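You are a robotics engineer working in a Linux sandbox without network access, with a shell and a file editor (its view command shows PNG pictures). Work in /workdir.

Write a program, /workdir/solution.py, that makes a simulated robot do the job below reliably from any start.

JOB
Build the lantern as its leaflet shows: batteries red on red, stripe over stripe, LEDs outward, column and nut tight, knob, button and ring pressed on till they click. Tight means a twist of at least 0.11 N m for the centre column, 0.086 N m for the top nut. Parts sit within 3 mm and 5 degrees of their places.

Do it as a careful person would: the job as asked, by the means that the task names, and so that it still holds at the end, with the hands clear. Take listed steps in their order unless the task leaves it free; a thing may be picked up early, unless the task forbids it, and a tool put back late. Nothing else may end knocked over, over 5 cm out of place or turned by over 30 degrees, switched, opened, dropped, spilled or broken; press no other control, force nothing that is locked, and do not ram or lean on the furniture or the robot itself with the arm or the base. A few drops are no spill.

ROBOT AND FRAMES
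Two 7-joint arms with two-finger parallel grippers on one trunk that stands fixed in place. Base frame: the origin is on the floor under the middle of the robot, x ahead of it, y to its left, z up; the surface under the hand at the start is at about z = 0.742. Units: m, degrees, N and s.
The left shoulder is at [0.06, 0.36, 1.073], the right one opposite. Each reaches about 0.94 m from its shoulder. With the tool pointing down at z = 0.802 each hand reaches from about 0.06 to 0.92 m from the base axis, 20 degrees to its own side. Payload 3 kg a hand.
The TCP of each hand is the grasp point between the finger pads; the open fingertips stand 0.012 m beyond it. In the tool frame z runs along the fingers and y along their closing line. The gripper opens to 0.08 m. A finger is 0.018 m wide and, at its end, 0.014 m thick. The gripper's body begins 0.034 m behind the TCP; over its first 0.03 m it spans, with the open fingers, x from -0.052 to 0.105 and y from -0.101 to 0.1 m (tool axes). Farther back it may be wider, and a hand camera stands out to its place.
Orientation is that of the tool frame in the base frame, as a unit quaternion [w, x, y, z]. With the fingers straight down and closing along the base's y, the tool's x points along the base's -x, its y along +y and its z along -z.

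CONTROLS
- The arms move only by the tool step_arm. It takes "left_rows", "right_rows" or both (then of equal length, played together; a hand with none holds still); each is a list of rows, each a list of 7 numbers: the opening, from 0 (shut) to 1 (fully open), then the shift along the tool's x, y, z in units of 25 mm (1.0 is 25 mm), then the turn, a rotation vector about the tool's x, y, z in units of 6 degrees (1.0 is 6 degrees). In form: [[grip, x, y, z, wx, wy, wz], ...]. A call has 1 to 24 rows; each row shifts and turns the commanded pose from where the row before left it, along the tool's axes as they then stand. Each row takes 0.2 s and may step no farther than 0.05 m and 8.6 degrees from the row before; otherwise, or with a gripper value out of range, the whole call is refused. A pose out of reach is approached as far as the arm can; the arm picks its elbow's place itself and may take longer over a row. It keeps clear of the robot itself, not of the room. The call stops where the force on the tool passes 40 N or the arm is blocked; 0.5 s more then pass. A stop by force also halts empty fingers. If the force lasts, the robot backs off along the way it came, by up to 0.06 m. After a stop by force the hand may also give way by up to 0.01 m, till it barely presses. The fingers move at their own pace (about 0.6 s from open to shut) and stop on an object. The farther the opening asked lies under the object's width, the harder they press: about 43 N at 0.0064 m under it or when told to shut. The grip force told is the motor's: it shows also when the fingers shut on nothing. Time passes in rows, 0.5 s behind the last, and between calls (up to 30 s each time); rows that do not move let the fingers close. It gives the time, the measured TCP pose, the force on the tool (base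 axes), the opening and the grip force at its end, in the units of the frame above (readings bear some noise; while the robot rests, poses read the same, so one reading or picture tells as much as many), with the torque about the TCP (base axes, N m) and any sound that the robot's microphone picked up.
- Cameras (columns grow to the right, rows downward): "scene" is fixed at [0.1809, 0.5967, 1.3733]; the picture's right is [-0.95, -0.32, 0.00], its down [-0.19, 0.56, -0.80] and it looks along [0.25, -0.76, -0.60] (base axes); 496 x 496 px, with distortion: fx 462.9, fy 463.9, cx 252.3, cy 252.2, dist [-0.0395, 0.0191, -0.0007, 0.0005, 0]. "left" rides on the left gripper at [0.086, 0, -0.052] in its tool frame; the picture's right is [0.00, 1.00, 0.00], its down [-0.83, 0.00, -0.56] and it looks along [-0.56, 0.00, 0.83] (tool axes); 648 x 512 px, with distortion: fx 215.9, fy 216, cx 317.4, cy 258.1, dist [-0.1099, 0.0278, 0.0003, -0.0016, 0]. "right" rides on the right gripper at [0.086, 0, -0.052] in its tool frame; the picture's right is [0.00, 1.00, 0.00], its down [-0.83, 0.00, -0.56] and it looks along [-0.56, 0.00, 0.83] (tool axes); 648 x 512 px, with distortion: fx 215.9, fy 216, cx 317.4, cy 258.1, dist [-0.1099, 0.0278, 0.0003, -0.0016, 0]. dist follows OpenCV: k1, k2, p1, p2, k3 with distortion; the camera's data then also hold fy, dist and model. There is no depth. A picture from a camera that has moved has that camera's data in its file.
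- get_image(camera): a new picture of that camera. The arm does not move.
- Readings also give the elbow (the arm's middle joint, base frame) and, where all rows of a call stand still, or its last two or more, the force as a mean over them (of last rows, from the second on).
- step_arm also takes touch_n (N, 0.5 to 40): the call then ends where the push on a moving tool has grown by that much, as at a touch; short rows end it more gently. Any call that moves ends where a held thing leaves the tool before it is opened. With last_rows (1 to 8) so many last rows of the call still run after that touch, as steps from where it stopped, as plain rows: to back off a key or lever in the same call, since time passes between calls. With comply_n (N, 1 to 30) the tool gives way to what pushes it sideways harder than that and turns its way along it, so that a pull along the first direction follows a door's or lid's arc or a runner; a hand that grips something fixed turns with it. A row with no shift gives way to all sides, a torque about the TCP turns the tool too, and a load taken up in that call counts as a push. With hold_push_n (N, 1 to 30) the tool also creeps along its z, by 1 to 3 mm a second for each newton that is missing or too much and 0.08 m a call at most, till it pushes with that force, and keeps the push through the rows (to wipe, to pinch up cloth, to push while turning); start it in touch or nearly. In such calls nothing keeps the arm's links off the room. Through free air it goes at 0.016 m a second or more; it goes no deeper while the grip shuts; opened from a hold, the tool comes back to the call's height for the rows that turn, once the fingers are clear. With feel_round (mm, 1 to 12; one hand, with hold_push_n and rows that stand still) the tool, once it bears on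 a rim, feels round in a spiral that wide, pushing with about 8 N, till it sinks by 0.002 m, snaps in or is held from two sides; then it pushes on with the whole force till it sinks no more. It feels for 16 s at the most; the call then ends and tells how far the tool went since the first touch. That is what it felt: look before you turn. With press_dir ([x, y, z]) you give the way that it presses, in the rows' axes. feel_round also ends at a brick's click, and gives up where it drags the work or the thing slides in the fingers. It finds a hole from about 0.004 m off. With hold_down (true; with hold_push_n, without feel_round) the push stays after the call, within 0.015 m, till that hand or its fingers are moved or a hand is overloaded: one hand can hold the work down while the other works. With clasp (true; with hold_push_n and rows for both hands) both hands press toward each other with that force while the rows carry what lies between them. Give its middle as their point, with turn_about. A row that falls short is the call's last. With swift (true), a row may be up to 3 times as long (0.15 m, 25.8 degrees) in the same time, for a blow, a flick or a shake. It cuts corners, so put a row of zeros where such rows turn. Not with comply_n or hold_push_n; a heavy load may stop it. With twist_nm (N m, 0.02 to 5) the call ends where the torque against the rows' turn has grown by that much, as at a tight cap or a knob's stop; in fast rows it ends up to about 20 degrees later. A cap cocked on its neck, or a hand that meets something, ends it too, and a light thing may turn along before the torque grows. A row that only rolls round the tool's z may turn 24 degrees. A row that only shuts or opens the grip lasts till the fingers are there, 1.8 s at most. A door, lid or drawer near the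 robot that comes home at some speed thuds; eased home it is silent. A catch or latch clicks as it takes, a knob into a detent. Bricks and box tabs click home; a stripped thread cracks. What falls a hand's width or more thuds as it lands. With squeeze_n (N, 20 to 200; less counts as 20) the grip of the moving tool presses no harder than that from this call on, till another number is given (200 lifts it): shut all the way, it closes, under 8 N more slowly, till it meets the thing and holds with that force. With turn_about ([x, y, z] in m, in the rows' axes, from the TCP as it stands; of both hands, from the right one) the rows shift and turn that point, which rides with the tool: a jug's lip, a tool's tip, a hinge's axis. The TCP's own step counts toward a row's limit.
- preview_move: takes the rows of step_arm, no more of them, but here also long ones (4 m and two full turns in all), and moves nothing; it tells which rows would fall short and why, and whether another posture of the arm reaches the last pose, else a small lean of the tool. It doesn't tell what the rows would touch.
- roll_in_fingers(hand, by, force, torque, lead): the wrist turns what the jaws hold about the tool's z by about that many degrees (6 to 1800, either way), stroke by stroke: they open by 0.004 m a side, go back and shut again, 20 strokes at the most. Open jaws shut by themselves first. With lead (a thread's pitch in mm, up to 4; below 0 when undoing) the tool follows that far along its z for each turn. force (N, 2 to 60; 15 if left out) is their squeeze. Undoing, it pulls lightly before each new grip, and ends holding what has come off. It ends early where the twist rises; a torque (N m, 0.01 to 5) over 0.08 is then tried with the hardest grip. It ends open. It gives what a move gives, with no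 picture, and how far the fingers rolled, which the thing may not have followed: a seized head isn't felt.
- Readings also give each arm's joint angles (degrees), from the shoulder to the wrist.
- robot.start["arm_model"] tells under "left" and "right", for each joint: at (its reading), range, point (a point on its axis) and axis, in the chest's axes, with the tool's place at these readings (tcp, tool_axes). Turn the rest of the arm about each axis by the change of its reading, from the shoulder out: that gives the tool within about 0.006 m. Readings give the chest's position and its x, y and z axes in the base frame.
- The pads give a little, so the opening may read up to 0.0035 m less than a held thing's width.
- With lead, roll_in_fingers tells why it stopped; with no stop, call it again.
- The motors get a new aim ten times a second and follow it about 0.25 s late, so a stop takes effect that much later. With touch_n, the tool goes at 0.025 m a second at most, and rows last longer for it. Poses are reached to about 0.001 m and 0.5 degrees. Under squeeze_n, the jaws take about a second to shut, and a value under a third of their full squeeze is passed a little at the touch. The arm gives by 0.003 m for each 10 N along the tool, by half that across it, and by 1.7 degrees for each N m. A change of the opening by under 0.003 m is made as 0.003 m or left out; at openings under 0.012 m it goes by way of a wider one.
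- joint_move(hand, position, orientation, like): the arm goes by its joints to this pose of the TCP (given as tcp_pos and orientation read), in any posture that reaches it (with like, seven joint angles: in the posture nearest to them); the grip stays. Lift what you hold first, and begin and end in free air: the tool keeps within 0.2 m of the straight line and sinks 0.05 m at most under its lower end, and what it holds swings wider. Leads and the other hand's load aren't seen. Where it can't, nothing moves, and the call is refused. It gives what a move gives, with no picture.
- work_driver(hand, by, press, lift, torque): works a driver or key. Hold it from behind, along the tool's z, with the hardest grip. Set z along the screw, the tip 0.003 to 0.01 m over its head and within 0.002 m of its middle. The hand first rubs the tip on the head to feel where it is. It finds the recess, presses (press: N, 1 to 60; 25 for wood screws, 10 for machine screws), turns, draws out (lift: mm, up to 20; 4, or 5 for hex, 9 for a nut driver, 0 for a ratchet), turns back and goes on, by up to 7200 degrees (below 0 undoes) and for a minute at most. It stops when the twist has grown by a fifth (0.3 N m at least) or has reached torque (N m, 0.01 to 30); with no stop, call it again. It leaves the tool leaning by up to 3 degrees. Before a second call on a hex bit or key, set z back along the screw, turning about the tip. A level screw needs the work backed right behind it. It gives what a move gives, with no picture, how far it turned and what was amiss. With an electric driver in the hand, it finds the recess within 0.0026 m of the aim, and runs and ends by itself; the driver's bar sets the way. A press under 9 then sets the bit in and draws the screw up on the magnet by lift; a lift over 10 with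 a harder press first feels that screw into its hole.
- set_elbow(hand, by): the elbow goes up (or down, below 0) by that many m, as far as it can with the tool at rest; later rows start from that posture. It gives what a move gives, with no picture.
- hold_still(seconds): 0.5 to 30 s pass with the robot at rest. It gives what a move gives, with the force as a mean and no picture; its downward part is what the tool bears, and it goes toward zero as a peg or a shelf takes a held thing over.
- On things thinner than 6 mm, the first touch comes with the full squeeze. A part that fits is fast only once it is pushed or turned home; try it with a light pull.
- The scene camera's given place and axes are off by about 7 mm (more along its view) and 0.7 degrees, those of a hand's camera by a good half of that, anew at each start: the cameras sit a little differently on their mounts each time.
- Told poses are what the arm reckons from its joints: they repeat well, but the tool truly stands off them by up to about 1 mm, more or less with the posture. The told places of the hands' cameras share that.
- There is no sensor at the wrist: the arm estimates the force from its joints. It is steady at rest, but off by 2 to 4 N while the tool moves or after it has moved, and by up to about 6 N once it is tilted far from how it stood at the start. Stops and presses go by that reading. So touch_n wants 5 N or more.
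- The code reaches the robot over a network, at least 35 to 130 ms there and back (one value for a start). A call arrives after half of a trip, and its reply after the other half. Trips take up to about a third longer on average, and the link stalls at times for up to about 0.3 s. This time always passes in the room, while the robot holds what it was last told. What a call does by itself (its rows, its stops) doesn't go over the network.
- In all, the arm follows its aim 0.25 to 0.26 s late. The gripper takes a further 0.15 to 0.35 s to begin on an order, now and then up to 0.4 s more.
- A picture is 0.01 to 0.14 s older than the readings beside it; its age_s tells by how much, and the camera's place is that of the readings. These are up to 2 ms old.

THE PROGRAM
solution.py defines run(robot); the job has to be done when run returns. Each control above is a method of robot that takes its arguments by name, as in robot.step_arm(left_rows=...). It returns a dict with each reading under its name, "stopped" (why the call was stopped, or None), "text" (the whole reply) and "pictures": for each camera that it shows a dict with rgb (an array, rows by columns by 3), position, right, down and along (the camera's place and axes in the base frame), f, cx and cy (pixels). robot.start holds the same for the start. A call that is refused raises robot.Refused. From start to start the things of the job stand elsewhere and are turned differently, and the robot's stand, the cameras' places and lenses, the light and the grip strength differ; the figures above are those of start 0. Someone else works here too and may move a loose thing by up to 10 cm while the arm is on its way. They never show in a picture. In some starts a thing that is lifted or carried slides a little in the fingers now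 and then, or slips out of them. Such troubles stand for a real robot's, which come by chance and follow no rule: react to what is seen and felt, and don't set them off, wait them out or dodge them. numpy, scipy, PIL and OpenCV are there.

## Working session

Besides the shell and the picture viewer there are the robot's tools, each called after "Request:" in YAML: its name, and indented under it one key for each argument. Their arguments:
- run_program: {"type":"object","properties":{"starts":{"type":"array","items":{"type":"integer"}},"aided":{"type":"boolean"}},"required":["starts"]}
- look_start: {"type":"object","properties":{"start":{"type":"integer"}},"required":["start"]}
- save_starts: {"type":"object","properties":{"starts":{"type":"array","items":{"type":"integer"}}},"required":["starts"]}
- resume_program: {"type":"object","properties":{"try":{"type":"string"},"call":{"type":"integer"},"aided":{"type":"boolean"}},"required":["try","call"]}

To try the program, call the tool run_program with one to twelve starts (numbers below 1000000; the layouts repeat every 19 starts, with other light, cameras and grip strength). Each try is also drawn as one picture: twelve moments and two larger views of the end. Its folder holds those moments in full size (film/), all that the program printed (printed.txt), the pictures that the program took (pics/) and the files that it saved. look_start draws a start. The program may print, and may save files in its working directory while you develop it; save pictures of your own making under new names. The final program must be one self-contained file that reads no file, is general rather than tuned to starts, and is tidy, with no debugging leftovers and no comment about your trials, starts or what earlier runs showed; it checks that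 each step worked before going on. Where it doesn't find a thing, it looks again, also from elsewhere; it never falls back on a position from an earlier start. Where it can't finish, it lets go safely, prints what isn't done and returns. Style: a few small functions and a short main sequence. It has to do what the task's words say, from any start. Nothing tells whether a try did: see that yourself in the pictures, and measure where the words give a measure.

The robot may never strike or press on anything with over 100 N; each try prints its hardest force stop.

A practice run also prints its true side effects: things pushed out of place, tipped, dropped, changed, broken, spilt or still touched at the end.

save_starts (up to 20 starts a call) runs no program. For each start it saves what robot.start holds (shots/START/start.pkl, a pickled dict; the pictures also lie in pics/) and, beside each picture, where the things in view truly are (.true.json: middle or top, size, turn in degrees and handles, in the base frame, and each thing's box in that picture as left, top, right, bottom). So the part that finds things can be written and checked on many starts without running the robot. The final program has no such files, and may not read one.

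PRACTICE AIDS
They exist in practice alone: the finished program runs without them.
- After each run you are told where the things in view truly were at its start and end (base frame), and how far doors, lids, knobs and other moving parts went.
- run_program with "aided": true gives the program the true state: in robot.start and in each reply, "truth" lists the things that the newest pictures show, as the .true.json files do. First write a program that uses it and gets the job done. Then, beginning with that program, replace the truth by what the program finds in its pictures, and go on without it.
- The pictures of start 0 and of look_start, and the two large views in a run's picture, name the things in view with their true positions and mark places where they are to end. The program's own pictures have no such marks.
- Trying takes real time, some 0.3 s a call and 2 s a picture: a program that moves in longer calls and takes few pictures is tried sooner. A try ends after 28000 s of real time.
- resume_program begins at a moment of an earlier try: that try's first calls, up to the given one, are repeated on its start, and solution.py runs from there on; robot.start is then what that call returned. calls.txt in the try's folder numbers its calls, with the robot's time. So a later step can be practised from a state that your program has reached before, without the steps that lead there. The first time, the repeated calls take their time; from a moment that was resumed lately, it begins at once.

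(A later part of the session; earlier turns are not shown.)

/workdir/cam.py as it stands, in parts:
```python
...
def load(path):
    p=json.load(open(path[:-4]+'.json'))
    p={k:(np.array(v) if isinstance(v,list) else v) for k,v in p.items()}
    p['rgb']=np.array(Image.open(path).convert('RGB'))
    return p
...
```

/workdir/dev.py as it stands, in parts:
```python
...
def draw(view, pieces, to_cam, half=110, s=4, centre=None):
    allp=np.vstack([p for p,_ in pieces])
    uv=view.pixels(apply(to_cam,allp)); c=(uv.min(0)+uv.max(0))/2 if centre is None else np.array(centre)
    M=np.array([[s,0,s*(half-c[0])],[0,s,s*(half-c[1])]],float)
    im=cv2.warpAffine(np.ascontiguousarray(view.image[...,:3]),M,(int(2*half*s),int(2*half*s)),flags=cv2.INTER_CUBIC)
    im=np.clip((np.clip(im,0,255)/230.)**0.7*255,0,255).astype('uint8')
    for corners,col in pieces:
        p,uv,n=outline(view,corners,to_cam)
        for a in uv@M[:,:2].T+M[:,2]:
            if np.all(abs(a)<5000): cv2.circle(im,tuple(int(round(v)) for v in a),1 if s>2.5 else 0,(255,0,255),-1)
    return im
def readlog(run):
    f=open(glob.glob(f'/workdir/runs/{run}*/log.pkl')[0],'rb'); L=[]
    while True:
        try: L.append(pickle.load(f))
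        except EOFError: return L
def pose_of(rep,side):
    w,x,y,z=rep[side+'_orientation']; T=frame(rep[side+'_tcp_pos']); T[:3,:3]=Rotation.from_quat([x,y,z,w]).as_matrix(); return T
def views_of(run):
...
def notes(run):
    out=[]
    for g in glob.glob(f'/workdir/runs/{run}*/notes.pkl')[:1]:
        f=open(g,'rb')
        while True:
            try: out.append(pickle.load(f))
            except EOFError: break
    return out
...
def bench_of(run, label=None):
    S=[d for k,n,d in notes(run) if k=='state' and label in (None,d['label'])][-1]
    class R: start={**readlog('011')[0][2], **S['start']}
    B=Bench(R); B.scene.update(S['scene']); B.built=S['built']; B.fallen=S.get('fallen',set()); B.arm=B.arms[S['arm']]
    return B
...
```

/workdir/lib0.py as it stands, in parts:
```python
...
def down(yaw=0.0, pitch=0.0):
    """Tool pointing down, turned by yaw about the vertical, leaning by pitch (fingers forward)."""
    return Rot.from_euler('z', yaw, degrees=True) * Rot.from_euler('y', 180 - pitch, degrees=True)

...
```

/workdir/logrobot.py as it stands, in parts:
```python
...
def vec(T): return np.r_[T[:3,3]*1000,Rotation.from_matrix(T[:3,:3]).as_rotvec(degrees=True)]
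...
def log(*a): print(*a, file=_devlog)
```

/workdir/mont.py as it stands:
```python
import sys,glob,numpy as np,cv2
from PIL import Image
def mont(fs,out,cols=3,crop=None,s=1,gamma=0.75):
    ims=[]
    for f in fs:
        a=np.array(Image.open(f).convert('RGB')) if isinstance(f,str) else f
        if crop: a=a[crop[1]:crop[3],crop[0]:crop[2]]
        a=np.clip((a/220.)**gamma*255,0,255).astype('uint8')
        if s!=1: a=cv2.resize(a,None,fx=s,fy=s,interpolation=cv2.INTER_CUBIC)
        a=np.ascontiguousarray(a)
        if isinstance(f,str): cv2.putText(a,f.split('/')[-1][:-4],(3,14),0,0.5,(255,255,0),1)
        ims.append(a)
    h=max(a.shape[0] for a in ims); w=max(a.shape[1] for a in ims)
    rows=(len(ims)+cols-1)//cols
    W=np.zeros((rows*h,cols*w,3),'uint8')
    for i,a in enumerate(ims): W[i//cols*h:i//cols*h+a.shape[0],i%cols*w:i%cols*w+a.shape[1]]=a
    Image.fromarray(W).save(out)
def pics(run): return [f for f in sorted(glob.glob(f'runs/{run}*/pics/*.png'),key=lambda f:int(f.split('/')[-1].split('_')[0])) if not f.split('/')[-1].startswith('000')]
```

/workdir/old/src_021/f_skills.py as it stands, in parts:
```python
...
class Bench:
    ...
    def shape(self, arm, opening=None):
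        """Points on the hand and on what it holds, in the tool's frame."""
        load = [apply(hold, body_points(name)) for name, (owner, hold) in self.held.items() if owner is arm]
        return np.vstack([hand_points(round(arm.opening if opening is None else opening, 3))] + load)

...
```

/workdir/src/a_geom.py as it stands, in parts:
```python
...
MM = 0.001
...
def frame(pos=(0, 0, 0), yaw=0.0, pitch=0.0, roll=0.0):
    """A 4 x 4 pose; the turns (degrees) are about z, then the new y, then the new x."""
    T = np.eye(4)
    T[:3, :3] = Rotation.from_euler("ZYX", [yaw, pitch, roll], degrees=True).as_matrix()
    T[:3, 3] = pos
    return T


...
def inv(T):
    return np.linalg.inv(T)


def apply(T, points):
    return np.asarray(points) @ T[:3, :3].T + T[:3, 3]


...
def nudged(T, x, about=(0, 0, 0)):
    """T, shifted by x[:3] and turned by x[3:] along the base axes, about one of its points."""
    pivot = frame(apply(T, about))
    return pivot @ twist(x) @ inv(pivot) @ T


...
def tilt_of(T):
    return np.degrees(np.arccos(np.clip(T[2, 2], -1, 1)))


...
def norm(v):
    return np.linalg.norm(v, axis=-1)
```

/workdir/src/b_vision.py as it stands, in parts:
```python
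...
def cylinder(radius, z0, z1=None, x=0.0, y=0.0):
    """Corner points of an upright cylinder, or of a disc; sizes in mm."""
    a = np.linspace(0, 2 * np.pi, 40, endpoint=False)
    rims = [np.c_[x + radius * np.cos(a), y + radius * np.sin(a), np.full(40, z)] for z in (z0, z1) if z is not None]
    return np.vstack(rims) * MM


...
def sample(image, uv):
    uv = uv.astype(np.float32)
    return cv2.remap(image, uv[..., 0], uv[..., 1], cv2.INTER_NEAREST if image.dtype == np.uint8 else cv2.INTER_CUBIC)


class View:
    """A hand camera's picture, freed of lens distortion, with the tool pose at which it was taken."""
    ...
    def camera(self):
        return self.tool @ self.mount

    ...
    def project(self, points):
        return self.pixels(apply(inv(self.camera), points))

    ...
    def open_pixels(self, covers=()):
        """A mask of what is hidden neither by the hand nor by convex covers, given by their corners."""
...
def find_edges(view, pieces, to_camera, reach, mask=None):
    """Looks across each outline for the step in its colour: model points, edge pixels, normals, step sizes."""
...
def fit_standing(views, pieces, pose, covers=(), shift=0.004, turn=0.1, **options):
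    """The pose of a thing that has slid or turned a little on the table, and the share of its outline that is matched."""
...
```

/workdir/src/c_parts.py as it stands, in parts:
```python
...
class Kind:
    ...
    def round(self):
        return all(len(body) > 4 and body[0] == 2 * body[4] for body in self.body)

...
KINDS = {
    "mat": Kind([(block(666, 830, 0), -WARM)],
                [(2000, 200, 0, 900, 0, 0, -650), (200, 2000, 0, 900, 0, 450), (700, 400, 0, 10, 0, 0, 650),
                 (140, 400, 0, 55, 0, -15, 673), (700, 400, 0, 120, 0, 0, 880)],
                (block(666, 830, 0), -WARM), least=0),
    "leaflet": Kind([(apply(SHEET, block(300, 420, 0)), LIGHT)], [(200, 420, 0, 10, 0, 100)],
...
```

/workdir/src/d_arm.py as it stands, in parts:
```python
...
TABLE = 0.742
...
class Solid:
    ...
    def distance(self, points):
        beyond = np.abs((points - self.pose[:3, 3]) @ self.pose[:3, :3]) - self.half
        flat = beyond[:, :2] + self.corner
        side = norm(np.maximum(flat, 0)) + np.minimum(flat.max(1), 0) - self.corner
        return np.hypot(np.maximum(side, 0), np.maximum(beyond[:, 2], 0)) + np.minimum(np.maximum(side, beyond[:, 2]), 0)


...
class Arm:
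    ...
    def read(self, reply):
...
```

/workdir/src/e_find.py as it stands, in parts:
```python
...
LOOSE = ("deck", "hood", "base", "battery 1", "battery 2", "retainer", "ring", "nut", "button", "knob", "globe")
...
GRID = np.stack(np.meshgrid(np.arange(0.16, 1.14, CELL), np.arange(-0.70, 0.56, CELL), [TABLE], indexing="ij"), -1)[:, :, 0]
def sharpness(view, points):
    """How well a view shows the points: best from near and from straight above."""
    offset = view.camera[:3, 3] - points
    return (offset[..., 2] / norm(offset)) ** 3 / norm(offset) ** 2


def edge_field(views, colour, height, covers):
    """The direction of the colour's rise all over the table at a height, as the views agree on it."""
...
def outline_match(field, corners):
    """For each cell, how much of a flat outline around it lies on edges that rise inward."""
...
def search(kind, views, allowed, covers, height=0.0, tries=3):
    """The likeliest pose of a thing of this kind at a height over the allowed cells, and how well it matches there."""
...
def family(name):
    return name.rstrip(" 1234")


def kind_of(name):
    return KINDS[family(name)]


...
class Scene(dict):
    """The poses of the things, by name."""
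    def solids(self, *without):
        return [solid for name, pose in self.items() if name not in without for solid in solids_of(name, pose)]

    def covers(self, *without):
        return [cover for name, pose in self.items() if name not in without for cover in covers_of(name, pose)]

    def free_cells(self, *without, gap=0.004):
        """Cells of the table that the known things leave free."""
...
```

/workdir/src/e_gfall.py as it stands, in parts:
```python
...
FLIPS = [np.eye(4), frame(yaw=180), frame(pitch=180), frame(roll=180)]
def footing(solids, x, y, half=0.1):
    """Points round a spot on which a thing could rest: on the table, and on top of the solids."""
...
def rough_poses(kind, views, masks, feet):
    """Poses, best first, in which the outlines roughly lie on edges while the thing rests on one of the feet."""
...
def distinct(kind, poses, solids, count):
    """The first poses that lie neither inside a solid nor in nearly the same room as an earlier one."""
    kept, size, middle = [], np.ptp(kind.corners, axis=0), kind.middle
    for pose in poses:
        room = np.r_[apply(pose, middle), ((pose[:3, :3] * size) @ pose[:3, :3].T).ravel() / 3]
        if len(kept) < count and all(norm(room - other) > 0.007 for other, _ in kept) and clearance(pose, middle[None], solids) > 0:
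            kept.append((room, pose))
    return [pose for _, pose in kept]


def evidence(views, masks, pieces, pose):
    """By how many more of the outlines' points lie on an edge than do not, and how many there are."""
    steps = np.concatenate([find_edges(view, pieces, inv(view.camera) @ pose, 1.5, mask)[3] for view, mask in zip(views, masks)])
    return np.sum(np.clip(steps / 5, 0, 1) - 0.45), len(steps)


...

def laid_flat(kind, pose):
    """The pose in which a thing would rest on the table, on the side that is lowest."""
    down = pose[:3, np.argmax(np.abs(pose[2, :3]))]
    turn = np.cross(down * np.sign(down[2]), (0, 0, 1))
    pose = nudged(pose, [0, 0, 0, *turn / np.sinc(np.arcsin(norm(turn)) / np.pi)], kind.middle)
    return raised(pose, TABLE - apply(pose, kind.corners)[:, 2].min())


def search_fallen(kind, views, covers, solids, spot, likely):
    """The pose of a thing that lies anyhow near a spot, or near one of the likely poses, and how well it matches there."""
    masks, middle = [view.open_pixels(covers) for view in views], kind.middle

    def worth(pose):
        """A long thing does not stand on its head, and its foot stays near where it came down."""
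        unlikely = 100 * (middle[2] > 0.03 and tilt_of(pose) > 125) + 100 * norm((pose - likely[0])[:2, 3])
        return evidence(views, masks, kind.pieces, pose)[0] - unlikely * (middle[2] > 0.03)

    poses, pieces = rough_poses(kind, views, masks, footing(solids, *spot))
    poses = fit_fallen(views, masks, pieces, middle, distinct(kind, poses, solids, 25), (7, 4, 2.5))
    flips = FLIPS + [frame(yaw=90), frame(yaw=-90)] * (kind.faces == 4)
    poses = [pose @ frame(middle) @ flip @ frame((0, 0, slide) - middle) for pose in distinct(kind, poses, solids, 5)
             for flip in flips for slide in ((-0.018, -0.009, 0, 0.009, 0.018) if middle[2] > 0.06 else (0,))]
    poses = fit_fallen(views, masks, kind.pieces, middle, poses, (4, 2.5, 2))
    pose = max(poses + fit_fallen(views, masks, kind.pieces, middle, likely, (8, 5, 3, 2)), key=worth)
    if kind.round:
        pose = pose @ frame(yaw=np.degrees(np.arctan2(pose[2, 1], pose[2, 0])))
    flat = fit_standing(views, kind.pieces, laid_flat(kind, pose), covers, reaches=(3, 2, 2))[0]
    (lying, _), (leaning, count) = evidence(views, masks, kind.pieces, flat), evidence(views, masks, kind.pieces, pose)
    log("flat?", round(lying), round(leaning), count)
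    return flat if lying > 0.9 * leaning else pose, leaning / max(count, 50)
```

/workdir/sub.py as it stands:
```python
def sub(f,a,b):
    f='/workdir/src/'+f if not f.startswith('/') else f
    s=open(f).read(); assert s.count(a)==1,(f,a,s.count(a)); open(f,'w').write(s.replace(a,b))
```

```bash
cd /workdir && cat > fall_test.py <<'E'
from dev import *
import dev, collections
dev.log=lambda *a:None
NAMES={'base':'lantern base','deck':'lantern deck','hood':'lantern hood','battery':'battery','retainer':'board retainer','globe':'clear globe','knob':'dimmer knob','rod':'guard rod','board':'led board','button':'switch button','nut':'top nut','ring':'hanging ring','column':'centre column'}
S=pickle.load(open('fall_set.pkl','rb')); cnt=collections.Counter(); E=[]
for o in S:
    cnt[o['run'],o['name']]+=1
    if cnt[o['run'],o['name']]<=3: E.append(o)
def views(o):
    L=readlog(o['run']); I=[i for i,l in enumerate(L) if l[0]=='get_image']; F=dict(zip(I,pics(o['run'])[-len(I):])); out=[]
    M=[d for k,n,d in notes(o['run']) if k=='mounts'][-1]
    for n in o['ns']:
        side=L[n][1]['camera']; k=n-1
        while side+'_tcp_pos' not in L[k][2]: k-=1
        out.append(View(load(F[n]),pose_of(L[k][2],side),L[k][2][side+'_gripper_width'],M[side]))
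    return out
def go(o,V,name,likely,scene):
    if hasattr(Scene,'search_fallen'): return scene.search_fallen(name,V,o['spot'],likely)
    twins=scene.covers(*[x for x in scene if family(x)!=family(name)])
    return search_fallen(kind_of(name),V,twins,scene.solids(),o['spot'],likely)
def one(a):
    i,mode=a; o=E[i]; V=views(o); name=o['name']; scene=Scene(o['scene']); old=scene.pop(name); t0=time.time()
    if mode=='pos':
        likely=[frame((*o['spot'],TABLE+0.006)) if o['drop'] else old,old]
        pose,score=go(o,V,name,likely,scene); c=apply(pose,kind_of(name).middle)
        T=[t for t in o['truth'] if t['name']==NAMES[family(name)]]
        t=min(T,key=lambda t:norm(c-t['centre'])) if T else None
        far=min([norm(np.array(t['centre'][:2])-o['spot']) for t in T if all(norm(apply(scene[x],kind_of(x).middle)-t['centre'])>0.01 for x in scene if family(x)==family(name))] or [9])
        return f"{i} {o['run']} {name:9} {o['how'].split()[-1][:5]:5} was {o['score']:.2f} now {score:.2f} err {norm(c-t['centre'])*1000 if t else -1:.0f} tilt {tilt_of(pose):.0f}/{t and t['tilt']} z {(c[2]-TABLE)*1000:.0f} far {far*1000:.0f} {time.time()-t0:.0f}s"
    line=f"{i} {o['run']} "
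    for x in ['rod 4','knob','board 4','nut','button','column','ring','retainer','globe','battery 2','hood'][i%3::3]:
        sc=Scene(scene)
        if family(x)==family(name) or norm(sc[x][:2,3]-o['spot'])<0.2: continue
        sc.pop(x); pose,score=go(o,V,x,[frame((*o['spot'],TABLE+0.006))],sc)
        line+=f"| {x} {score:.2f} {(apply(pose,kind_of(x).middle)*1000-[0,0,742]).round().astype(int) if score>0.2 else ''}"
    return line
if __name__=='__main__':
    from multiprocessing import Pool
    cv2.setNumThreads(1)
    idx=[int(a) for a in sys.argv[2:]] or range(len(E))
    with Pool(2) as P:
        for l in P.imap(one,[(i,sys.argv[1]) for i in idx]): print(l,flush=True)
E
time python3 fall_test.py pos > tmp/pos0.txt 2>&1; cat tmp/pos0.txt
```

```text
0 037_start49 battery 2 was   was 0.41 now 0.41 err 1 tilt 0/0 z 18 far 49 10s
1 037_start49 ring      again was 0.50 now 0.50 err -1 tilt 90/None z 8 far 9000 7s
2 037_start52 battery 1 finge was 0.46 now 0.46 err 1 tilt 0/0 z 18 far 4 10s
3 037_start52 button    finge was 0.53 now 0.53 err 1 tilt 0/0 z 6 far 5 3s
4 037_start52 retainer  finge was 0.54 now 0.54 err 1 tilt 0/0 z 6 far 35 6s
5 037_start53 battery 2 finge was 0.34 now 0.33 err 1 tilt 90/90 z 11 far 33 9s
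6 037_start53 battery 2 again was 0.46 now 0.46 err 0 tilt 90/90 z 11 far 15 10s
7 037_start53 battery 2 again was 0.48 now 0.48 err 1 tilt 0/0 z 18 far 10 9s
8 037_start53 knob      finge was 0.40 now 0.55 err 2 tilt 0/90 z 6 far 58 3s
9 037_start53 knob      again was 0.50 now 0.43 err 2 tilt 180/90 z 7 far 6 2s
10 037_start53 knob      again was 0.55 now 0.55 err 1 tilt 180/180 z 7 far 2 2s
11 037_start54 retainer  was   was 0.54 now 0.55 err 1 tilt 0/0 z 6 far 9 7s
12 037_start54 globe     was   was 0.38 now 0.38 err 1 tilt 0/0 z 45 far 96 9s
13 037_start55 button    was   was 0.51 now 0.51 err 1 tilt 0/0 z 6 far 71 2s
14 037_start56 base      was   was 0.37 now 0.53 err 1 tilt 0/0 z 9 far 58 11s
15 038_start49 ring      again was 0.50 now 0.50 err -1 tilt 90/None z 8 far 9000 6s
16 038_start53 column    finge was 0.28 now 0.27 err 2 tilt 90/91 z 8 far 60 24s
17 038_start53 globe     was   was 0.52 now 0.52 err 1 tilt 0/0 z 45 far 19 11s
18 038_start53 globe     finge was 0.53 now 0.53 err 1 tilt 0/0 z 45 far 1 12s
19 038_start53 globe     finge was 0.53 now 0.53 err 1 tilt 0/0 z 45 far 1 14s
20 038_start56 board 1   finge was 0.54 now 0.54 err 1 tilt 90/90 z 1 far 35 6s
21 038_start56 retainer  was   was 0.54 now 0.54 err 1 tilt 0/0 z 6 far 91 7s
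22 038_start59 battery 2 was   was 0.49 now 0.49 err 1 tilt 0/0 z 18 far 72 11s
23 038_start60 button    was   was 0.52 now 0.52 err 1 tilt 0/0 z 6 far 4 3s
24 038_start60 ring      again was 0.51 now 0.50 err 2 tilt 90/99 z 8 far 23 9s
25 038_start62 battery 2 was   was 0.44 now 0.44 err 1 tilt 0/0 z 18 far 106 12s
26 038_start64 ring      again was 0.51 now 0.51 err -1 tilt 90/None z 8 far 9000 8s
27 040_start60 button    was   was 0.52 now 0.52 err 1 tilt 0/0 z 6 far 4 4s
28 040_start60 ring      again was 0.50 now 0.50 err 2 tilt 90/99 z 8 far 33 8s
29 040_start61 base      again was 0.51 now 0.51 err 1 tilt 0/0 z 9 far 28 14s
30 040_start61 ring      again was 0.50 now 0.50 err 2 tilt 90/99 z 8 far 22 12s
31 040_start63 knob      was   was 0.55 now 0.55 err 1 tilt 0/0 z 6 far 62 3s
32 040_start63 ring      finge was 0.51 now 0.51 err -1 tilt 90/None z 8 far 9000 9s
33 040_start63 ring      again was 0.50 now 0.50 err -1 tilt 90/None z 8 far 9000 9s
34 040_start65 globe     finge was 0.50 now 0.50 err 1 tilt 0/0 z 45 far 34 10s
35 040_start65 rod 4     finge was 0.55 now 0.55 err 1 tilt 90/90 z 3 far 33 5s
36 040_start65 hood      again was 0.54 now 0.55 err 1 tilt 0/0 z 13 far 26 6s
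37 040_start65 hood      again was 0.55 now 0.55 err 1 tilt 0/0 z 13 far 14 6s
38 040_start65 hood      again was 0.54 now 0.54 err 1 tilt 0/0 z 13 far 24 7s
39 040_start65 ring      finge was 0.50 now 0.50 err 2 tilt 90/99 z 8 far 120 8s
40 040_start65 ring      again was 0.50 now 0.50 err 2 tilt 90/99 z 8 far 22 8s
41 040_start65 ring      again was 0.50 now 0.50 err 2 tilt 90/99 z 8 far 29 8s
42 040_start66 knob      was   was 0.31 now 0.21 err 414 tilt 0/0 z 6 far 411 2s
43 040_start66 knob      finge was 0.27 now 0.26 err 326 tilt 73/0 z 55 far 329 4s
44 040_start67 button    finge was 0.55 now 0.55 err 1 tilt 0/0 z 6 far 91 3s
45 040_start68 ring      again was 0.51 now 0.50 err 2 tilt 90/99 z 8 far 22 7s
46 040_start69 battery 2 finge was 0.39 now 0.39 err 1 tilt 0/0 z 18 far 29 11s
47 040_start69 hood      finge was 0.52 now 0.53 err 1 tilt 0/0 z 13 far 77 12s
48 040_start70 button    finge was 0.48 now 0.48 err -1 tilt 90/None z 7 far 9000 3s
49 040_start70 button    again was 0.54 now 0.54 err 2 tilt 0/0 z 6 far 1 3s
50 040_start70 board 3   finge was 0.33 now 0.33 err 1 tilt 1/0 z 41 far 4 5s
51 040_start70 rod 4     finge was 0.24 now 0.24 err 27 tilt 2/1 z 79 far 6 7s
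52 040_start70 rod 4     finge was 0.24 now 0.24 err 26 tilt 1/1 z 78 far 6 6s
53 040_start70 rod 4     finge was 0.21 now 0.21 err 26 tilt 1/1 z 78 far 6 7s
54 040_start71 board 2   finge was 0.29 now 0.29 err 2 tilt 3/2 z 43 far 4 5s
55 040_start71 rod 3     finge was 0.55 now 0.55 err 0 tilt 90/90 z 3 far 25 9s
56 040_start71 rod 4     finge was 0.31 now 0.32 err 70 tilt 90/0 z 3 far 6 6s
57 040_start71 rod 3     again was 0.54 now 0.54 err 1 tilt 90/90 z 3 far 45 5s
58 040_start71 rod 4     again was 0.30 now 0.33 err 58 tilt 90/0 z 3 far 44 6s
real	3m50.002s
user	7m31.391s
sys	0m2.358s
```

```bash
cd /workdir && time python3 fall_test.py neg > tmp/neg0.txt 2>&1; sed 's/  */ /g' tmp/neg0.txt | cut -c1-170
```

```text
Still running in the background as job /tmp/bash_jobs.1000/1522985b3764 (pid 9374).
```

```bash
cd /workdir && cat > negsum.py <<'E'
import sys,re,collections
D=collections.defaultdict(list)
for l in open(sys.argv[1]):
    for p in l.split('|')[1:]:
        m=re.match(r' (\D+?)(?: \d)? (-?\d\.\d\d) ?(.*)',p); D[m[1]].append((float(m[2]),l.split()[0],' '.join(m[3].split())))
for k,v in D.items(): v.sort(reverse=True); print(k,len(v),'>0.2:',sum(a[0]>0.2 for a in v),v[:4])
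E
python3 negsum.py tmp/neg0.txt; cat > a_tmp.py <<'E'
from dev import *
import dev
L,V=views_of('040_start66'); B=bench_of('040_start66','survey'); S=B.scene; S.pop('knob')
K=KINDS['knob']; cov=S.covers()
f=edge_field(V[:6],K.key[1],K.key[0][0,2],cov); m=outline_match(f,K.key[0]); al=S.free_cells()
c=np.unravel_index(np.argmin(norm(GRID-(0.701,-0.214,TABLE))),m.shape); print(m[c[0]-2:c[0]+3,c[1]-2:c[1]+3],al[c], np.sort((m*al).ravel())[-5:])
print(search(K,V[:6],al,cov,tries=8)[1])
P=frame((0.701,-0.214,TABLE))
for v in V[:7]: print(v.n, fit_standing([v],K.looks,P,cov)[1], sample(v.open_pixels(cov), v.project(apply(P, cylinder(9, 8)))[None]).mean(), sample(v.open_pixels(cov), v.project(apply(P, cylinder(25, 10)))[None]).mean(),sharpness(v,P[:3,3]))
import json
R=[]
for d in glob.glob('runs/0[34]*'):
    r=d.split('/')[-1]
    try: B=bench_of(r,'survey')
    except Exception: continue
    for n in LOOSE: R.append((*(inv(B.scene['mat'])@B.scene[n])[:2,3]*1000,))
R=np.array(R); print(np.sort(R[:,0])[[0,1,2,3,-3,-2,-1]],np.sort(R[:,1])[[0,1,2,-3,-2,-1]])
E
python3 a_tmp.py
```

```text
rod 14 >0.2: 3 [(0.23, '6', '[591 -18 36]'), (0.22, '54', '[562 121 3]'), (0.21, '39', '[ 539 -474 3]'), (0.18, '45', '')]
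nut 16 >0.2: 14 [(0.39, '33', '[389 -17 0]'), (0.38, '6', '[627 55 15]'), (0.35, '21', '[ 471 -262 18]'), (0.34, '30', '[ 728 -387 5]')]
ring 11 >0.2: 0 [(0.18, '42', ''), (0.17, '54', ''), (0.13, '18', ''), (0.12, '6', '')]
knob 11 >0.2: 10 [(0.4, '46', '[540 73 10]'), (0.4, '40', '[ 522 -552 9]'), (0.36, '1', '[ 508 -161 8]'), (0.34, '4', '[ 617 -181 7]')]
column 15 >0.2: 0 [(0.17, '2', ''), (0.1, '29', ''), (0.06, '26', ''), (0.05, '56', '')]
globe 15 >0.2: 0 [(0.2, '20', ''), (0.18, '29', ''), (0.16, '14', ''), (0.14, '38', '')]
button 10 >0.2: 3 [(0.31, '7', '[470 31 23]'), (0.27, '46', '[415 -24 44]'), (0.26, '22', '[403 131 11]'), (0.18, '40', '')]
hood 12 >0.2: 2 [(0.54, '58', '[ 408 -468 13]'), (0.22, '22', '[529 54 26]'), (0.17, '34', ''), (0.16, '7', '')]
board 9 >0.2: 4 [(0.41, '35', '[ 513 -327 4]'), (0.36, '14', '[636 84 6]'), (0.31, '29', '[595 -65 4]'), (0.24, '56', '[ 640 -290 8]')]
battery 12 >0.2: 0 [(0.18, '27', ''), (0.12, '45', ''), (0.12, '12', ''), (0.11, '33', '')]
retainer 12 >0.2: 2 [(0.26, '13', '[480 -39 63]'), (0.22, '19', '[ 686 -190 30]'), (0.18, '58', ''), (0.18, '37', '')]
[[0.1  0.05 0.02 0.04 0.06]
 [0.23 0.2  0.14 0.13 0.14]
 [0.36 0.38 0.29 0.25 0.2 ]
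 [0.41 0.43 0.35 0.31 0.25]
 [0.41 0.43 0.36 0.31 0.25]] True [0.63 0.63 0.63 0.66 0.67]
0.32104759081365825
6 1.0 0.725 0.575 1.0504613942174725
8 0.4000000059604645 0.325 0.475 2.066892809385497
10 0.6000000238418579 0.25 0.475 0.5063688022039468
13 0.4000000059604645 0.275 0.475 1.881431894207742
15 0.833267092704773 0.8 0.6 4.058295391783722
17 0.6000000238418579 0.3 0.6 4.509264949911691
21 0.9862457513809204 0.675 0.575 5.400860691728412
[-346.14 -316.86 -309.06 -308.73  147.35  147.47  153.59] [-435.23 -419.62 -418.23  379.76  380.04  395.98]
```

```bash
cd /workdir && cp -r src old/src_040 && python3 - <<'E'
s=open('src/e_gfall.py').read()
a=s.index('def evidence('); b=s.index('def laid_flat(')
s=s[:a]+'''class Sight:
    """Pictures of one spot, with the covers and solids that hide parts of it."""

    def __init__(self, views, covers, solids):
        self.views, self.solids = views, solids
        self.masks = [view.open_pixels(covers) for view in views]

    def hidden(self, view, points, in_hole):
        """Which points lie behind a solid; those inside one count only if the thing may stand in a hole."""
        rays = view.camera[:3, 3] - points
        rays = points + rays / norm(rays)[:, None] * (np.linspace(0, 0.36, 15) ** 2)[:, None, None]
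        inside = np.zeros(rays.shape[:2], bool)
        for solid in self.solids:
            near = ((rays > solid.low) & (rays < solid.high)).all(-1)
            inside[near] |= solid.distance(rays[near]) < -MM / 2
        return inside.any(0) & (in_hole | ~inside[0])

    def evidence(self, pieces, pose):
        """By how many more of the outlines' points lie on an edge than do not, and out of how many."""
        steps, count = [], 0
        for view, mask in zip(self.views, self.masks):
            points, _, _, found = find_edges(view, pieces, inv(view.camera) @ pose, 1.5, mask)
            steps, count = np.r_[steps, found[~self.hidden(view, apply(pose, points), abs(pose[2, 2]) > 0.99)]], count + len(found)
        return np.sum(np.clip(steps / 5, 0, 1) - 0.45), max(len(steps), 0.6 * count, 50)

    def fit(self, pieces, middle, poses, reaches):
        """The poses near the given ones in which the outlines lie on edges, best first."""
        fitted = []
        for pose in poses:
            x, _ = fit([(view, mask, pieces, lambda x, c=inv(view.camera): c @ nudged(pose, x, middle))
                        for view, mask in zip(self.views, self.masks)], [0.005] * 3 + [0.2] * 3, reaches)
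            fitted.append(nudged(pose, x, middle))
        return sorted(fitted, key=lambda pose: -self.evidence(pieces, pose)[0])


'''+s[b:]
a=s.index('def search_fallen(')
s=s[:a]+'''def search_fallen(scene, name, views, spot, likely):
    """The pose of a thing that lies anyhow near a spot, or near one of the likely poses, and how well it matches there."""
    kind, solids = kind_of(name), scene.solids()
    twins, middle = scene.covers(*[other for other in scene if family(other) != family(name)]), kind.middle
    sight = Sight(views, twins, scene.solids("mat", "base", "globe"))

    def worth(pose):
        """A long thing does not stand on its head, and its foot stays near where it came down."""
        unlikely = 100 * (middle[2] > 0.03 and tilt_of(pose) > 125) + 100 * norm((pose - likely[0])[:2, 3])
        return sight.evidence(kind.pieces, pose)[0] - unlikely * (middle[2] > 0.03)

    poses, pieces = rough_poses(kind, views, sight.masks, footing(solids, *spot))
    poses = sight.fit(pieces, middle, distinct(kind, poses, solids, 25), (7, 4, 2.5))
    flips = FLIPS + [frame(yaw=90), frame(yaw=-90)] * (kind.faces == 4)
    poses = [pose @ frame(middle) @ flip @ frame((0, 0, slide) - middle) for pose in distinct(kind, poses, solids, 5)
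             for flip in flips for slide in ((-0.018, -0.009, 0, 0.009, 0.018) if middle[2] > 0.06 else (0,))]
    poses = sight.fit(kind.pieces, middle, poses, (4, 2.5, 2))
    poses += sight.fit(kind.pieces, middle, [pose for pose in likely if norm(pose[:2, 3] - spot) < 0.15], (8, 5, 3, 2))
    pose = max(poses, key=worth, default=likely[0])
    if kind.round:
        pose = pose @ frame(yaw=np.degrees(np.arctan2(pose[2, 1], pose[2, 0])))
    flat = fit_standing(views, kind.pieces, laid_flat(kind, pose), twins, reaches=(3, 2, 2))[0]
    (lying, _), (leaning, count) = sight.evidence(kind.pieces, flat), sight.evidence(kind.pieces, pose)
    log("flat?", round(lying), round(leaning), count)
    return flat if lying > 0.9 * leaning else pose, leaning / count
'''
open('src/e_gfall.py','w').write(s)
t=open('fall_test.py').read()
a=t.index("    if hasattr(Scene"); b=t.index("def one(")
open('fall_test.py','w').write(t[:a]+"    return search_fallen(scene,name,V,o['spot'],likely)\n"+t[b:])
E
time python3 fall_test.py pos 0 5 8 9 12 16 25 42 43 46 50 51 52 53 54 55 56 58 20 35
```

```text
0 037_start49 battery 2 was   was 0.41 now 0.41 err 1 tilt 0/0 z 18 far 49 10s
5 037_start53 battery 2 finge was 0.34 now 0.33 err 1 tilt 90/90 z 11 far 33 11s
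8 037_start53 knob      finge was 0.40 now 0.55 err 2 tilt 0/90 z 6 far 58 3s
9 037_start53 knob      again was 0.50 now 0.43 err 2 tilt 180/90 z 7 far 6 3s
12 037_start54 globe     was   was 0.38 now 0.38 err 1 tilt 0/0 z 45 far 96 12s
16 038_start53 column    finge was 0.28 now 0.27 err 2 tilt 90/91 z 8 far 60 27s
25 038_start62 battery 2 was   was 0.44 now 0.44 err 1 tilt 0/0 z 18 far 106 10s
42 040_start66 knob      was   was 0.31 now 0.21 err 414 tilt 0/0 z 6 far 411 2s
43 040_start66 knob      finge was 0.27 now 0.24 err 329 tilt 73/0 z 58 far 329 4s
46 040_start69 battery 2 finge was 0.39 now 0.39 err 1 tilt 0/0 z 18 far 29 11s
50 040_start70 board 3   finge was 0.33 now 0.47 err 1 tilt 1/0 z 41 far 4 6s
51 040_start70 rod 4     finge was 0.24 now 0.48 err 1 tilt 1/1 z 52 far 6 6s
52 040_start70 rod 4     finge was 0.24 now 0.49 err 1 tilt 1/1 z 52 far 6 6s
53 040_start70 rod 4     finge was 0.21 now 0.46 err 1 tilt 1/1 z 52 far 6 7s
54 040_start71 board 2   finge was 0.29 now 0.41 err 2 tilt 3/2 z 43 far 4 6s
55 040_start71 rod 3     finge was 0.55 now 0.55 err 0 tilt 90/90 z 3 far 25 9s
56 040_start71 rod 4     finge was 0.31 now 0.31 err 70 tilt 90/0 z 3 far 6 6s
58 040_start71 rod 4     again was 0.30 now 0.30 err 85 tilt 90/0 z 3 far 44 6s
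20 038_start56 board 1   finge was 0.54 now 0.54 err 1 tilt 90/90 z 1 far 35 6s
35 040_start65 rod 4     finge was 0.55 now 0.55 err 1 tilt 90/90 z 3 far 33 6s
real	1m23.224s
user	2m39.018s
sys	0m1.200s
```

```bash
cd /workdir && cat > a_tmp.py <<'E'
from fall_test import *
rows=[]
for i in (56,8,9):
    o=E[i]; V=views(o); name=o['name']; scene=Scene(o['scene']); old=scene.pop(name); K=kind_of(name)
    likely=[frame((*o['spot'],TABLE+0.006)) if o['drop'] else old,old]
    pose,score=go(o,V,name,likely,scene)
    twins=scene.covers(*[x for x in scene if family(x)!=family(name)]); s=Sight(V,twins,scene.solids('mat','base','globe'))
    print(i,'found',vec(pose),s.evidence(K.pieces,pose),[ (t['centre'],t['tilt']) for t in o['truth'] if t['name']==NAMES[family(name)]][:8])
    ims=[draw(v,K.pieces,inv(v.camera)@pose,half=100 if i==56 else 33.34,s=2 if i==56 else 6)[:400,:400] for v in V]
    rows.append(np.hstack(ims))
    if i==56:
        p=s.fit(K.pieces,K.middle,[old],(8,5,3,2))[0]; print('old',vec(old),vec(p),s.evidence(K.pieces,p),s.evidence(K.pieces,old),[ (x,vec(scene[x])[:3]) for x in scene if 'rod' in x])
        rows.append(np.hstack([draw(v,K.pieces,inv(v.camera)@p,half=100,s=2) for v in V]))
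Image.fromarray(np.vstack(rows)).save('tmp/m.png')
E
python3 a_tmp.py
```

```text
56 found [ 588.1  -383.38  745.     69.19  -69.34   69.19] (np.float64(108.88037695586681), 337) [([0.455, 0.029, 0.834], 0), ([0.393, 0.036, 0.834], 0), ([0.405, -0.081, 0.745], 90), ([0.615, -0.386, 0.794], 0), ([0.455, 0.029, 0.834], 0), ([0.393, 0.036, 0.834], 0), ([0.405, -0.081, 0.745], 90), ([0.615, -0.386, 0.794], 0)]
old [ 615.39 -386.92  748.      0.      0.      0.01] [ 614.4  -385.54  748.27    0.34    0.31   -0.08] (np.float64(91.61231338977811), 192) (np.float64(94.9870409965515), 192) [('rod rack', array([ 615.39, -365.92,  742.  ])), ('rod 1', array([454.77,  29.74, 788.  ])), ('rod 2', array([393.12,  36.29, 788.  ])), ('rod 3', array([ 615.38, -344.92,  748.  ]))]
8 found [ 570.79  242.92  742.     -0.      0.   -134.32] (np.float64(57.200144958496075), 106) [([0.571, 0.243, 0.75], 90), ([0.571, 0.243, 0.75], 90)]
9 found [ 536.96  244.88  755.   -107.04 -144.71   -0.  ] (np.float64(56.68804368078708), 138) [([0.537, 0.245, 0.75], 90), ([0.537, 0.245, 0.75], 90)]
```

View /workdir/tmp/m.png

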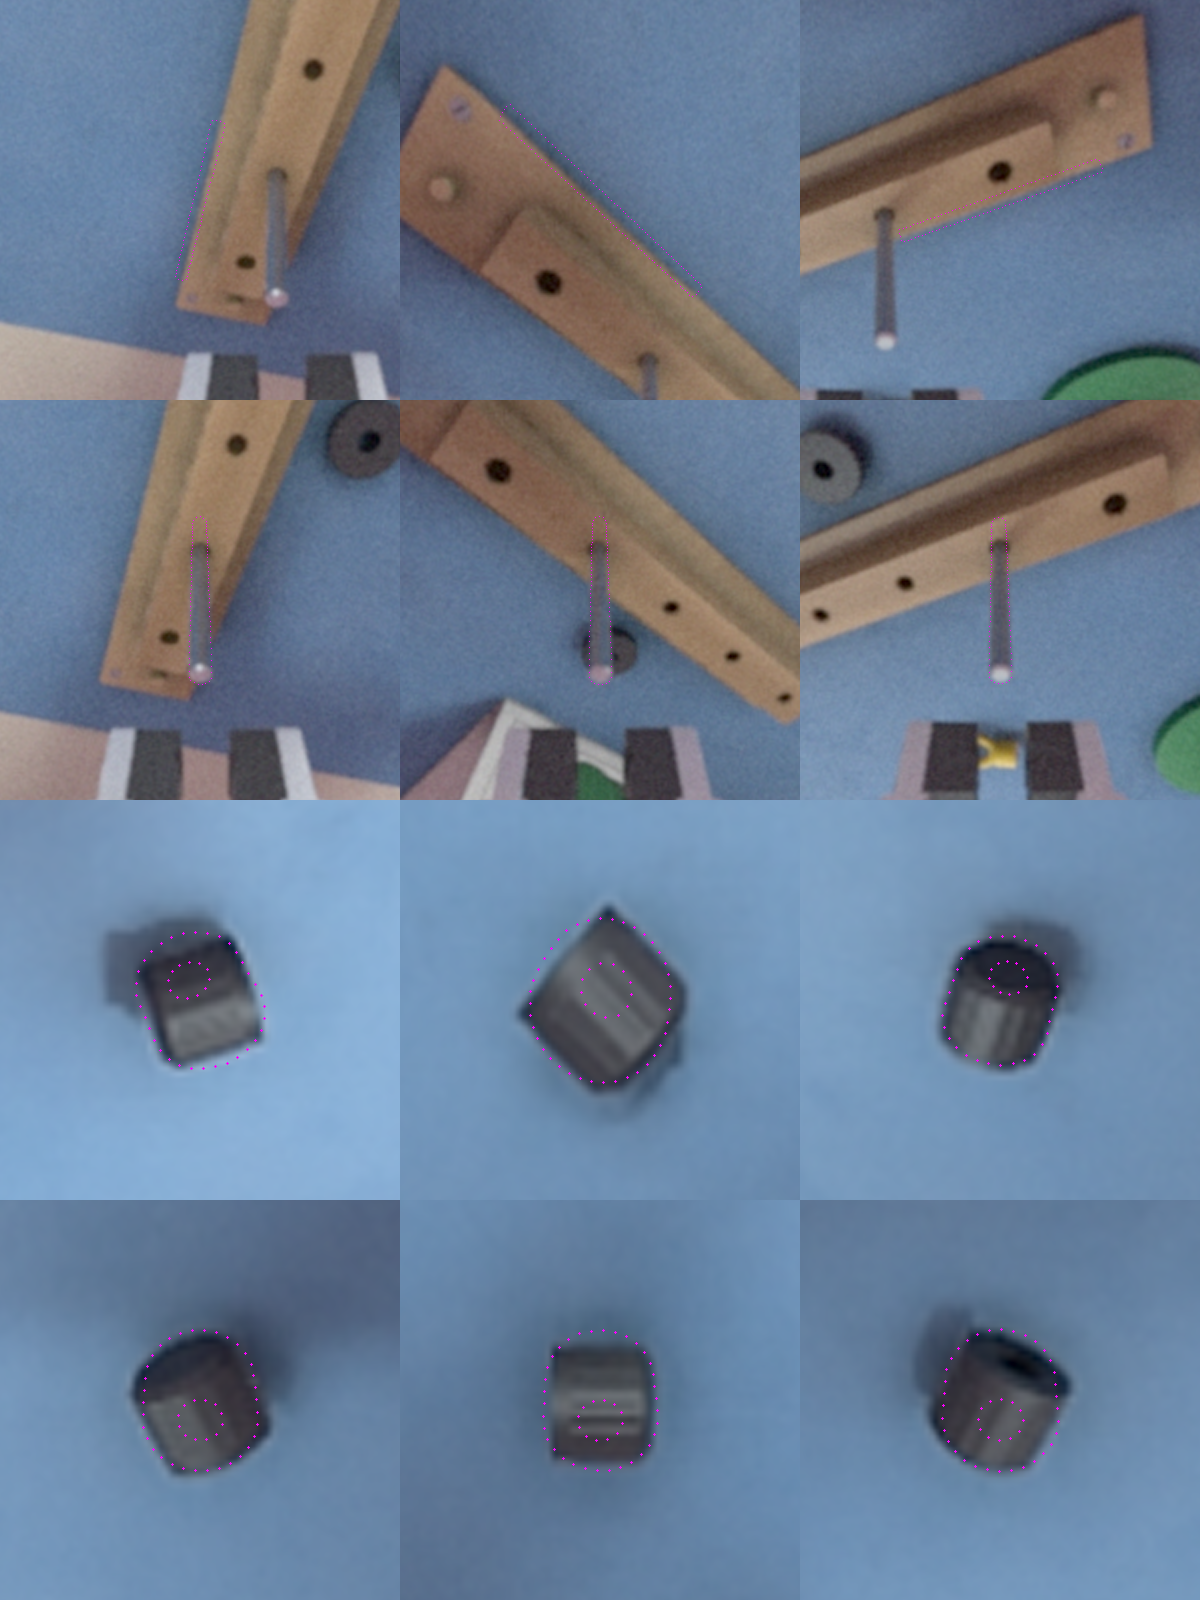

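```bash
cd /workdir && python3 - <<'E'
from sub import sub
sub('e_gfall.py','''        steps, count = [], 0
        for view, mask in zip(self.views, self.masks):
            points, _, _, found = find_edges(view, pieces, inv(view.camera) @ pose, 1.5, mask)
            steps, count = np.r_[steps, found[~self.hidden(view, apply(pose, points), abs(pose[2, 2]) > 0.99)]], count + len(found)
        return np.sum(np.clip(steps / 5, 0, 1) - 0.45), max(len(steps), 0.6 * count, 50)
''','''        matches, count = [], 0
        for view, mask in zip(self.views, self.masks):
            points, edges, _, steps = find_edges(view, pieces, inv(view.camera) @ pose, 1.5, mask)
            points, count = apply(pose, points), count + len(points)
            match = np.clip(steps / 5, 0, 1) / (1 + (norm(edges - view.project(points)) / 1.6) ** 4)
            matches = np.r_[matches, match[~self.hidden(view, points, abs(pose[2, 2]) > 0.99)]]
        return np.sum(matches - 0.45), max(len(matches), 0.6 * count, 50)
''')
E
time python3 fall_test.py pos > tmp/pos1.txt; cut -d' ' -f1,3- tmp/pos1.txt | sed 's/  */ /g'
```

```text
0 battery 2 was was 0.41 now 0.34 err 1 tilt 0/0 z 18 far 49 12s
1 ring again was 0.50 now 0.45 err -1 tilt 99/None z 7 far 9000 9s
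2 battery 1 finge was 0.46 now 0.40 err 1 tilt 0/0 z 18 far 4 13s
3 button finge was 0.53 now 0.53 err 1 tilt 0/0 z 6 far 5 4s
4 retainer finge was 0.54 now 0.51 err 1 tilt 0/0 z 6 far 35 9s
5 battery 2 finge was 0.34 now 0.20 err 1 tilt 90/90 z 11 far 33 12s
6 battery 2 again was 0.46 now 0.39 err 0 tilt 90/90 z 11 far 15 13s
7 battery 2 again was 0.48 now 0.43 err 1 tilt 0/0 z 18 far 10 12s
8 knob finge was 0.40 now 0.38 err 2 tilt 0/90 z 6 far 58 4s
9 knob again was 0.50 now 0.41 err 0 tilt 13/90 z 8 far 6 3s
10 knob again was 0.55 now 0.52 err 2 tilt 179/180 z 9 far 2 4s
11 retainer was was 0.54 now 0.51 err 1 tilt 0/0 z 6 far 9 10s
12 globe was was 0.38 now 0.22 err 1 tilt 0/0 z 45 far 96 12s
13 button was was 0.51 now 0.50 err 1 tilt 0/0 z 6 far 71 4s
14 base was was 0.37 now 0.49 err 1 tilt 0/0 z 9 far 58 14s
15 ring again was 0.50 now 0.46 err -1 tilt 99/None z 7 far 9000 8s
16 column finge was 0.28 now 0.12 err 2 tilt 90/91 z 10 far 60 29s
17 globe was was 0.52 now 0.45 err 1 tilt 0/0 z 46 far 19 13s
18 globe finge was 0.53 now 0.46 err 1 tilt 0/0 z 46 far 1 13s
19 globe finge was 0.53 now 0.46 err 1 tilt 0/0 z 46 far 1 15s
20 board 1 finge was 0.54 now 0.43 err 1 tilt 90/90 z 1 far 35 5s
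21 retainer was was 0.54 now 0.49 err 1 tilt 0/0 z 6 far 91 7s
22 battery 2 was was 0.49 now 0.43 err 2 tilt 1/0 z 16 far 72 10s
23 button was was 0.52 now 0.51 err 1 tilt 0/0 z 6 far 4 2s
24 ring again was 0.51 now 0.44 err 0 tilt 99/99 z 6 far 23 11s
25 battery 2 was was 0.44 now 0.37 err 1 tilt 4/0 z 17 far 106 12s
26 ring again was 0.51 now 0.45 err -1 tilt 99/None z 7 far 9000 10s
27 button was was 0.52 now 0.51 err 1 tilt 0/0 z 6 far 4 4s
28 ring again was 0.50 now 0.45 err 1 tilt 99/99 z 6 far 33 10s
29 base again was 0.51 now 0.47 err 1 tilt 0/0 z 9 far 28 13s
30 ring again was 0.50 now 0.46 err 1 tilt 99/99 z 6 far 22 8s
31 knob was was 0.55 now 0.53 err 1 tilt 0/0 z 6 far 62 2s
32 ring finge was 0.51 now 0.45 err -1 tilt 98/None z 6 far 9000 8s
33 ring again was 0.50 now 0.45 err -1 tilt 99/None z 6 far 9000 7s
34 globe finge was 0.50 now 0.44 err 1 tilt 0/0 z 46 far 34 9s
35 rod 4 finge was 0.55 now 0.54 err 1 tilt 90/90 z 3 far 33 5s
36 hood again was 0.54 now 0.54 err 1 tilt 0/0 z 13 far 26 6s
37 hood again was 0.55 now 0.52 err 1 tilt 0/0 z 13 far 14 6s
38 hood again was 0.54 now 0.53 err 1 tilt 0/0 z 13 far 24 7s
39 ring finge was 0.50 now 0.44 err 1 tilt 100/99 z 7 far 120 8s
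40 ring again was 0.50 now 0.45 err 1 tilt 99/99 z 6 far 22 8s
41 ring again was 0.50 now 0.44 err 1 tilt 100/99 z 7 far 29 8s
42 knob was was 0.31 now 0.02 err 414 tilt 0/0 z 6 far 411 3s
43 knob finge was 0.27 now 0.04 err 329 tilt 75/0 z 58 far 329 5s
44 button finge was 0.55 now 0.55 err 1 tilt 0/0 z 6 far 91 3s
45 ring again was 0.51 now 0.46 err 1 tilt 99/99 z 7 far 22 7s
46 battery 2 finge was 0.39 now 0.29 err 1 tilt 0/0 z 18 far 29 14s
47 hood finge was 0.52 now 0.50 err 1 tilt 0/0 z 15 far 77 12s
48 button finge was 0.48 now 0.46 err -1 tilt 90/None z 7 far 9000 3s
49 button again was 0.54 now 0.53 err 2 tilt 0/0 z 6 far 1 2s
50 board 3 finge was 0.33 now 0.36 err 1 tilt 1/0 z 41 far 4 5s
51 rod 4 finge was 0.24 now 0.34 err 1 tilt 1/1 z 52 far 6 7s
52 rod 4 finge was 0.24 now 0.38 err 1 tilt 1/1 z 52 far 6 6s
53 rod 4 finge was 0.21 now 0.35 err 1 tilt 1/1 z 52 far 6 6s
54 board 2 finge was 0.29 now 0.32 err 2 tilt 3/2 z 43 far 4 5s
55 rod 3 finge was 0.55 now 0.51 err 0 tilt 90/90 z 3 far 25 10s
56 rod 4 finge was 0.31 now 0.37 err 0 tilt 0/0 z 52 far 6 6s
57 rod 3 again was 0.54 now 0.33 err 1 tilt 90/90 z 3 far 45 6s
58 rod 4 again was 0.30 now 0.33 err 1 tilt 1/0 z 51 far 44 8s
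real	4m10.770s
user	8m11.099s
sys	0m2.890s
```

```bash
cd /workdir && python3 - <<'E'
from sub import sub
sub('e_gfall.py','''    kept, size, middle = [], np.ptp(kind.corners, axis=0), kind.middle
''','''    kept, size, middle = [], np.ptp(kind.corners, axis=0), kind.middle
    size[2] = max(size[2], size[0] + 0.024) if size[2] > size[0] / 2 else size[2]
''')
E
cat > a_tmp.py <<'E'
from fall_test import *
rows=[]
for i,half in ((16,150),(5,100),(12,150),(57,100)):
    o=E[i]; V=views(o); name=o['name']; scene=Scene(o['scene']); old=scene.pop(name); K=kind_of(name)
    likely=[frame((*o['spot'],TABLE+0.006)) if o['drop'] else old,old]
    pose,score=go(o,V,name,likely,scene)
    twins=scene.covers(*[x for x in scene if family(x)!=family(name)]); s=Sight(V,twins,scene.solids('mat','base','globe'))
    print(i,'found',vec(pose),[np.round(s.evidence([p],pose)) for p in K.pieces])
    rows.append(np.hstack([draw(v,K.pieces,inv(v.camera)@pose,half=half,s=450/2/half+1e-6)[:450,:450] for v in V]))
Image.fromarray(np.vstack(rows)).save('tmp/m.png')
E
sed -i 's/1 if s>2.5 else 0/1/' dev.py; python3 a_tmp.py;  python3 fall_test.py pos 8 9 10 48 49 31
```

```text
16 found [ 647.41 -262.39  752.65  -86.06  -57.28  -85.36] [array([ 51., 200.]), array([-23., 291.]), array([ 17., 114.]), array([ 49., 160.])]
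5 found [524.82 -57.21 753.    61.85 -79.76 -79.76] [array([ 76., 351.]), array([ 39., 195.]), array([-0., 50.]), array([-0., 50.])]
12 found [ 863.2  -472.48  742.     -0.      0.   -146.5 ] [array([175., 650.]), array([100., 484.]), array([ 84., 434.])]
57 found [ 681.22  176.95  745.   -110.72  -29.13 -110.72] [array([131., 319.])]
8 037_start53 knob      finge was 0.40 now 0.41 err 0 tilt 90/90 z 8 far 58 4s
9 037_start53 knob      again was 0.50 now 0.40 err 0 tilt 90/90 z 8 far 6 4s
10 037_start53 knob      again was 0.55 now 0.52 err 2 tilt 179/180 z 9 far 2 3s
48 040_start70 button    finge was 0.48 now 0.46 err -1 tilt 90/None z 7 far 9000 2s
49 040_start70 button    again was 0.54 now 0.53 err 2 tilt 0/0 z 6 far 1 2s
31 040_start63 knob      was   was 0.55 now 0.53 err 1 tilt 0/0 z 6 far 62 3s
```

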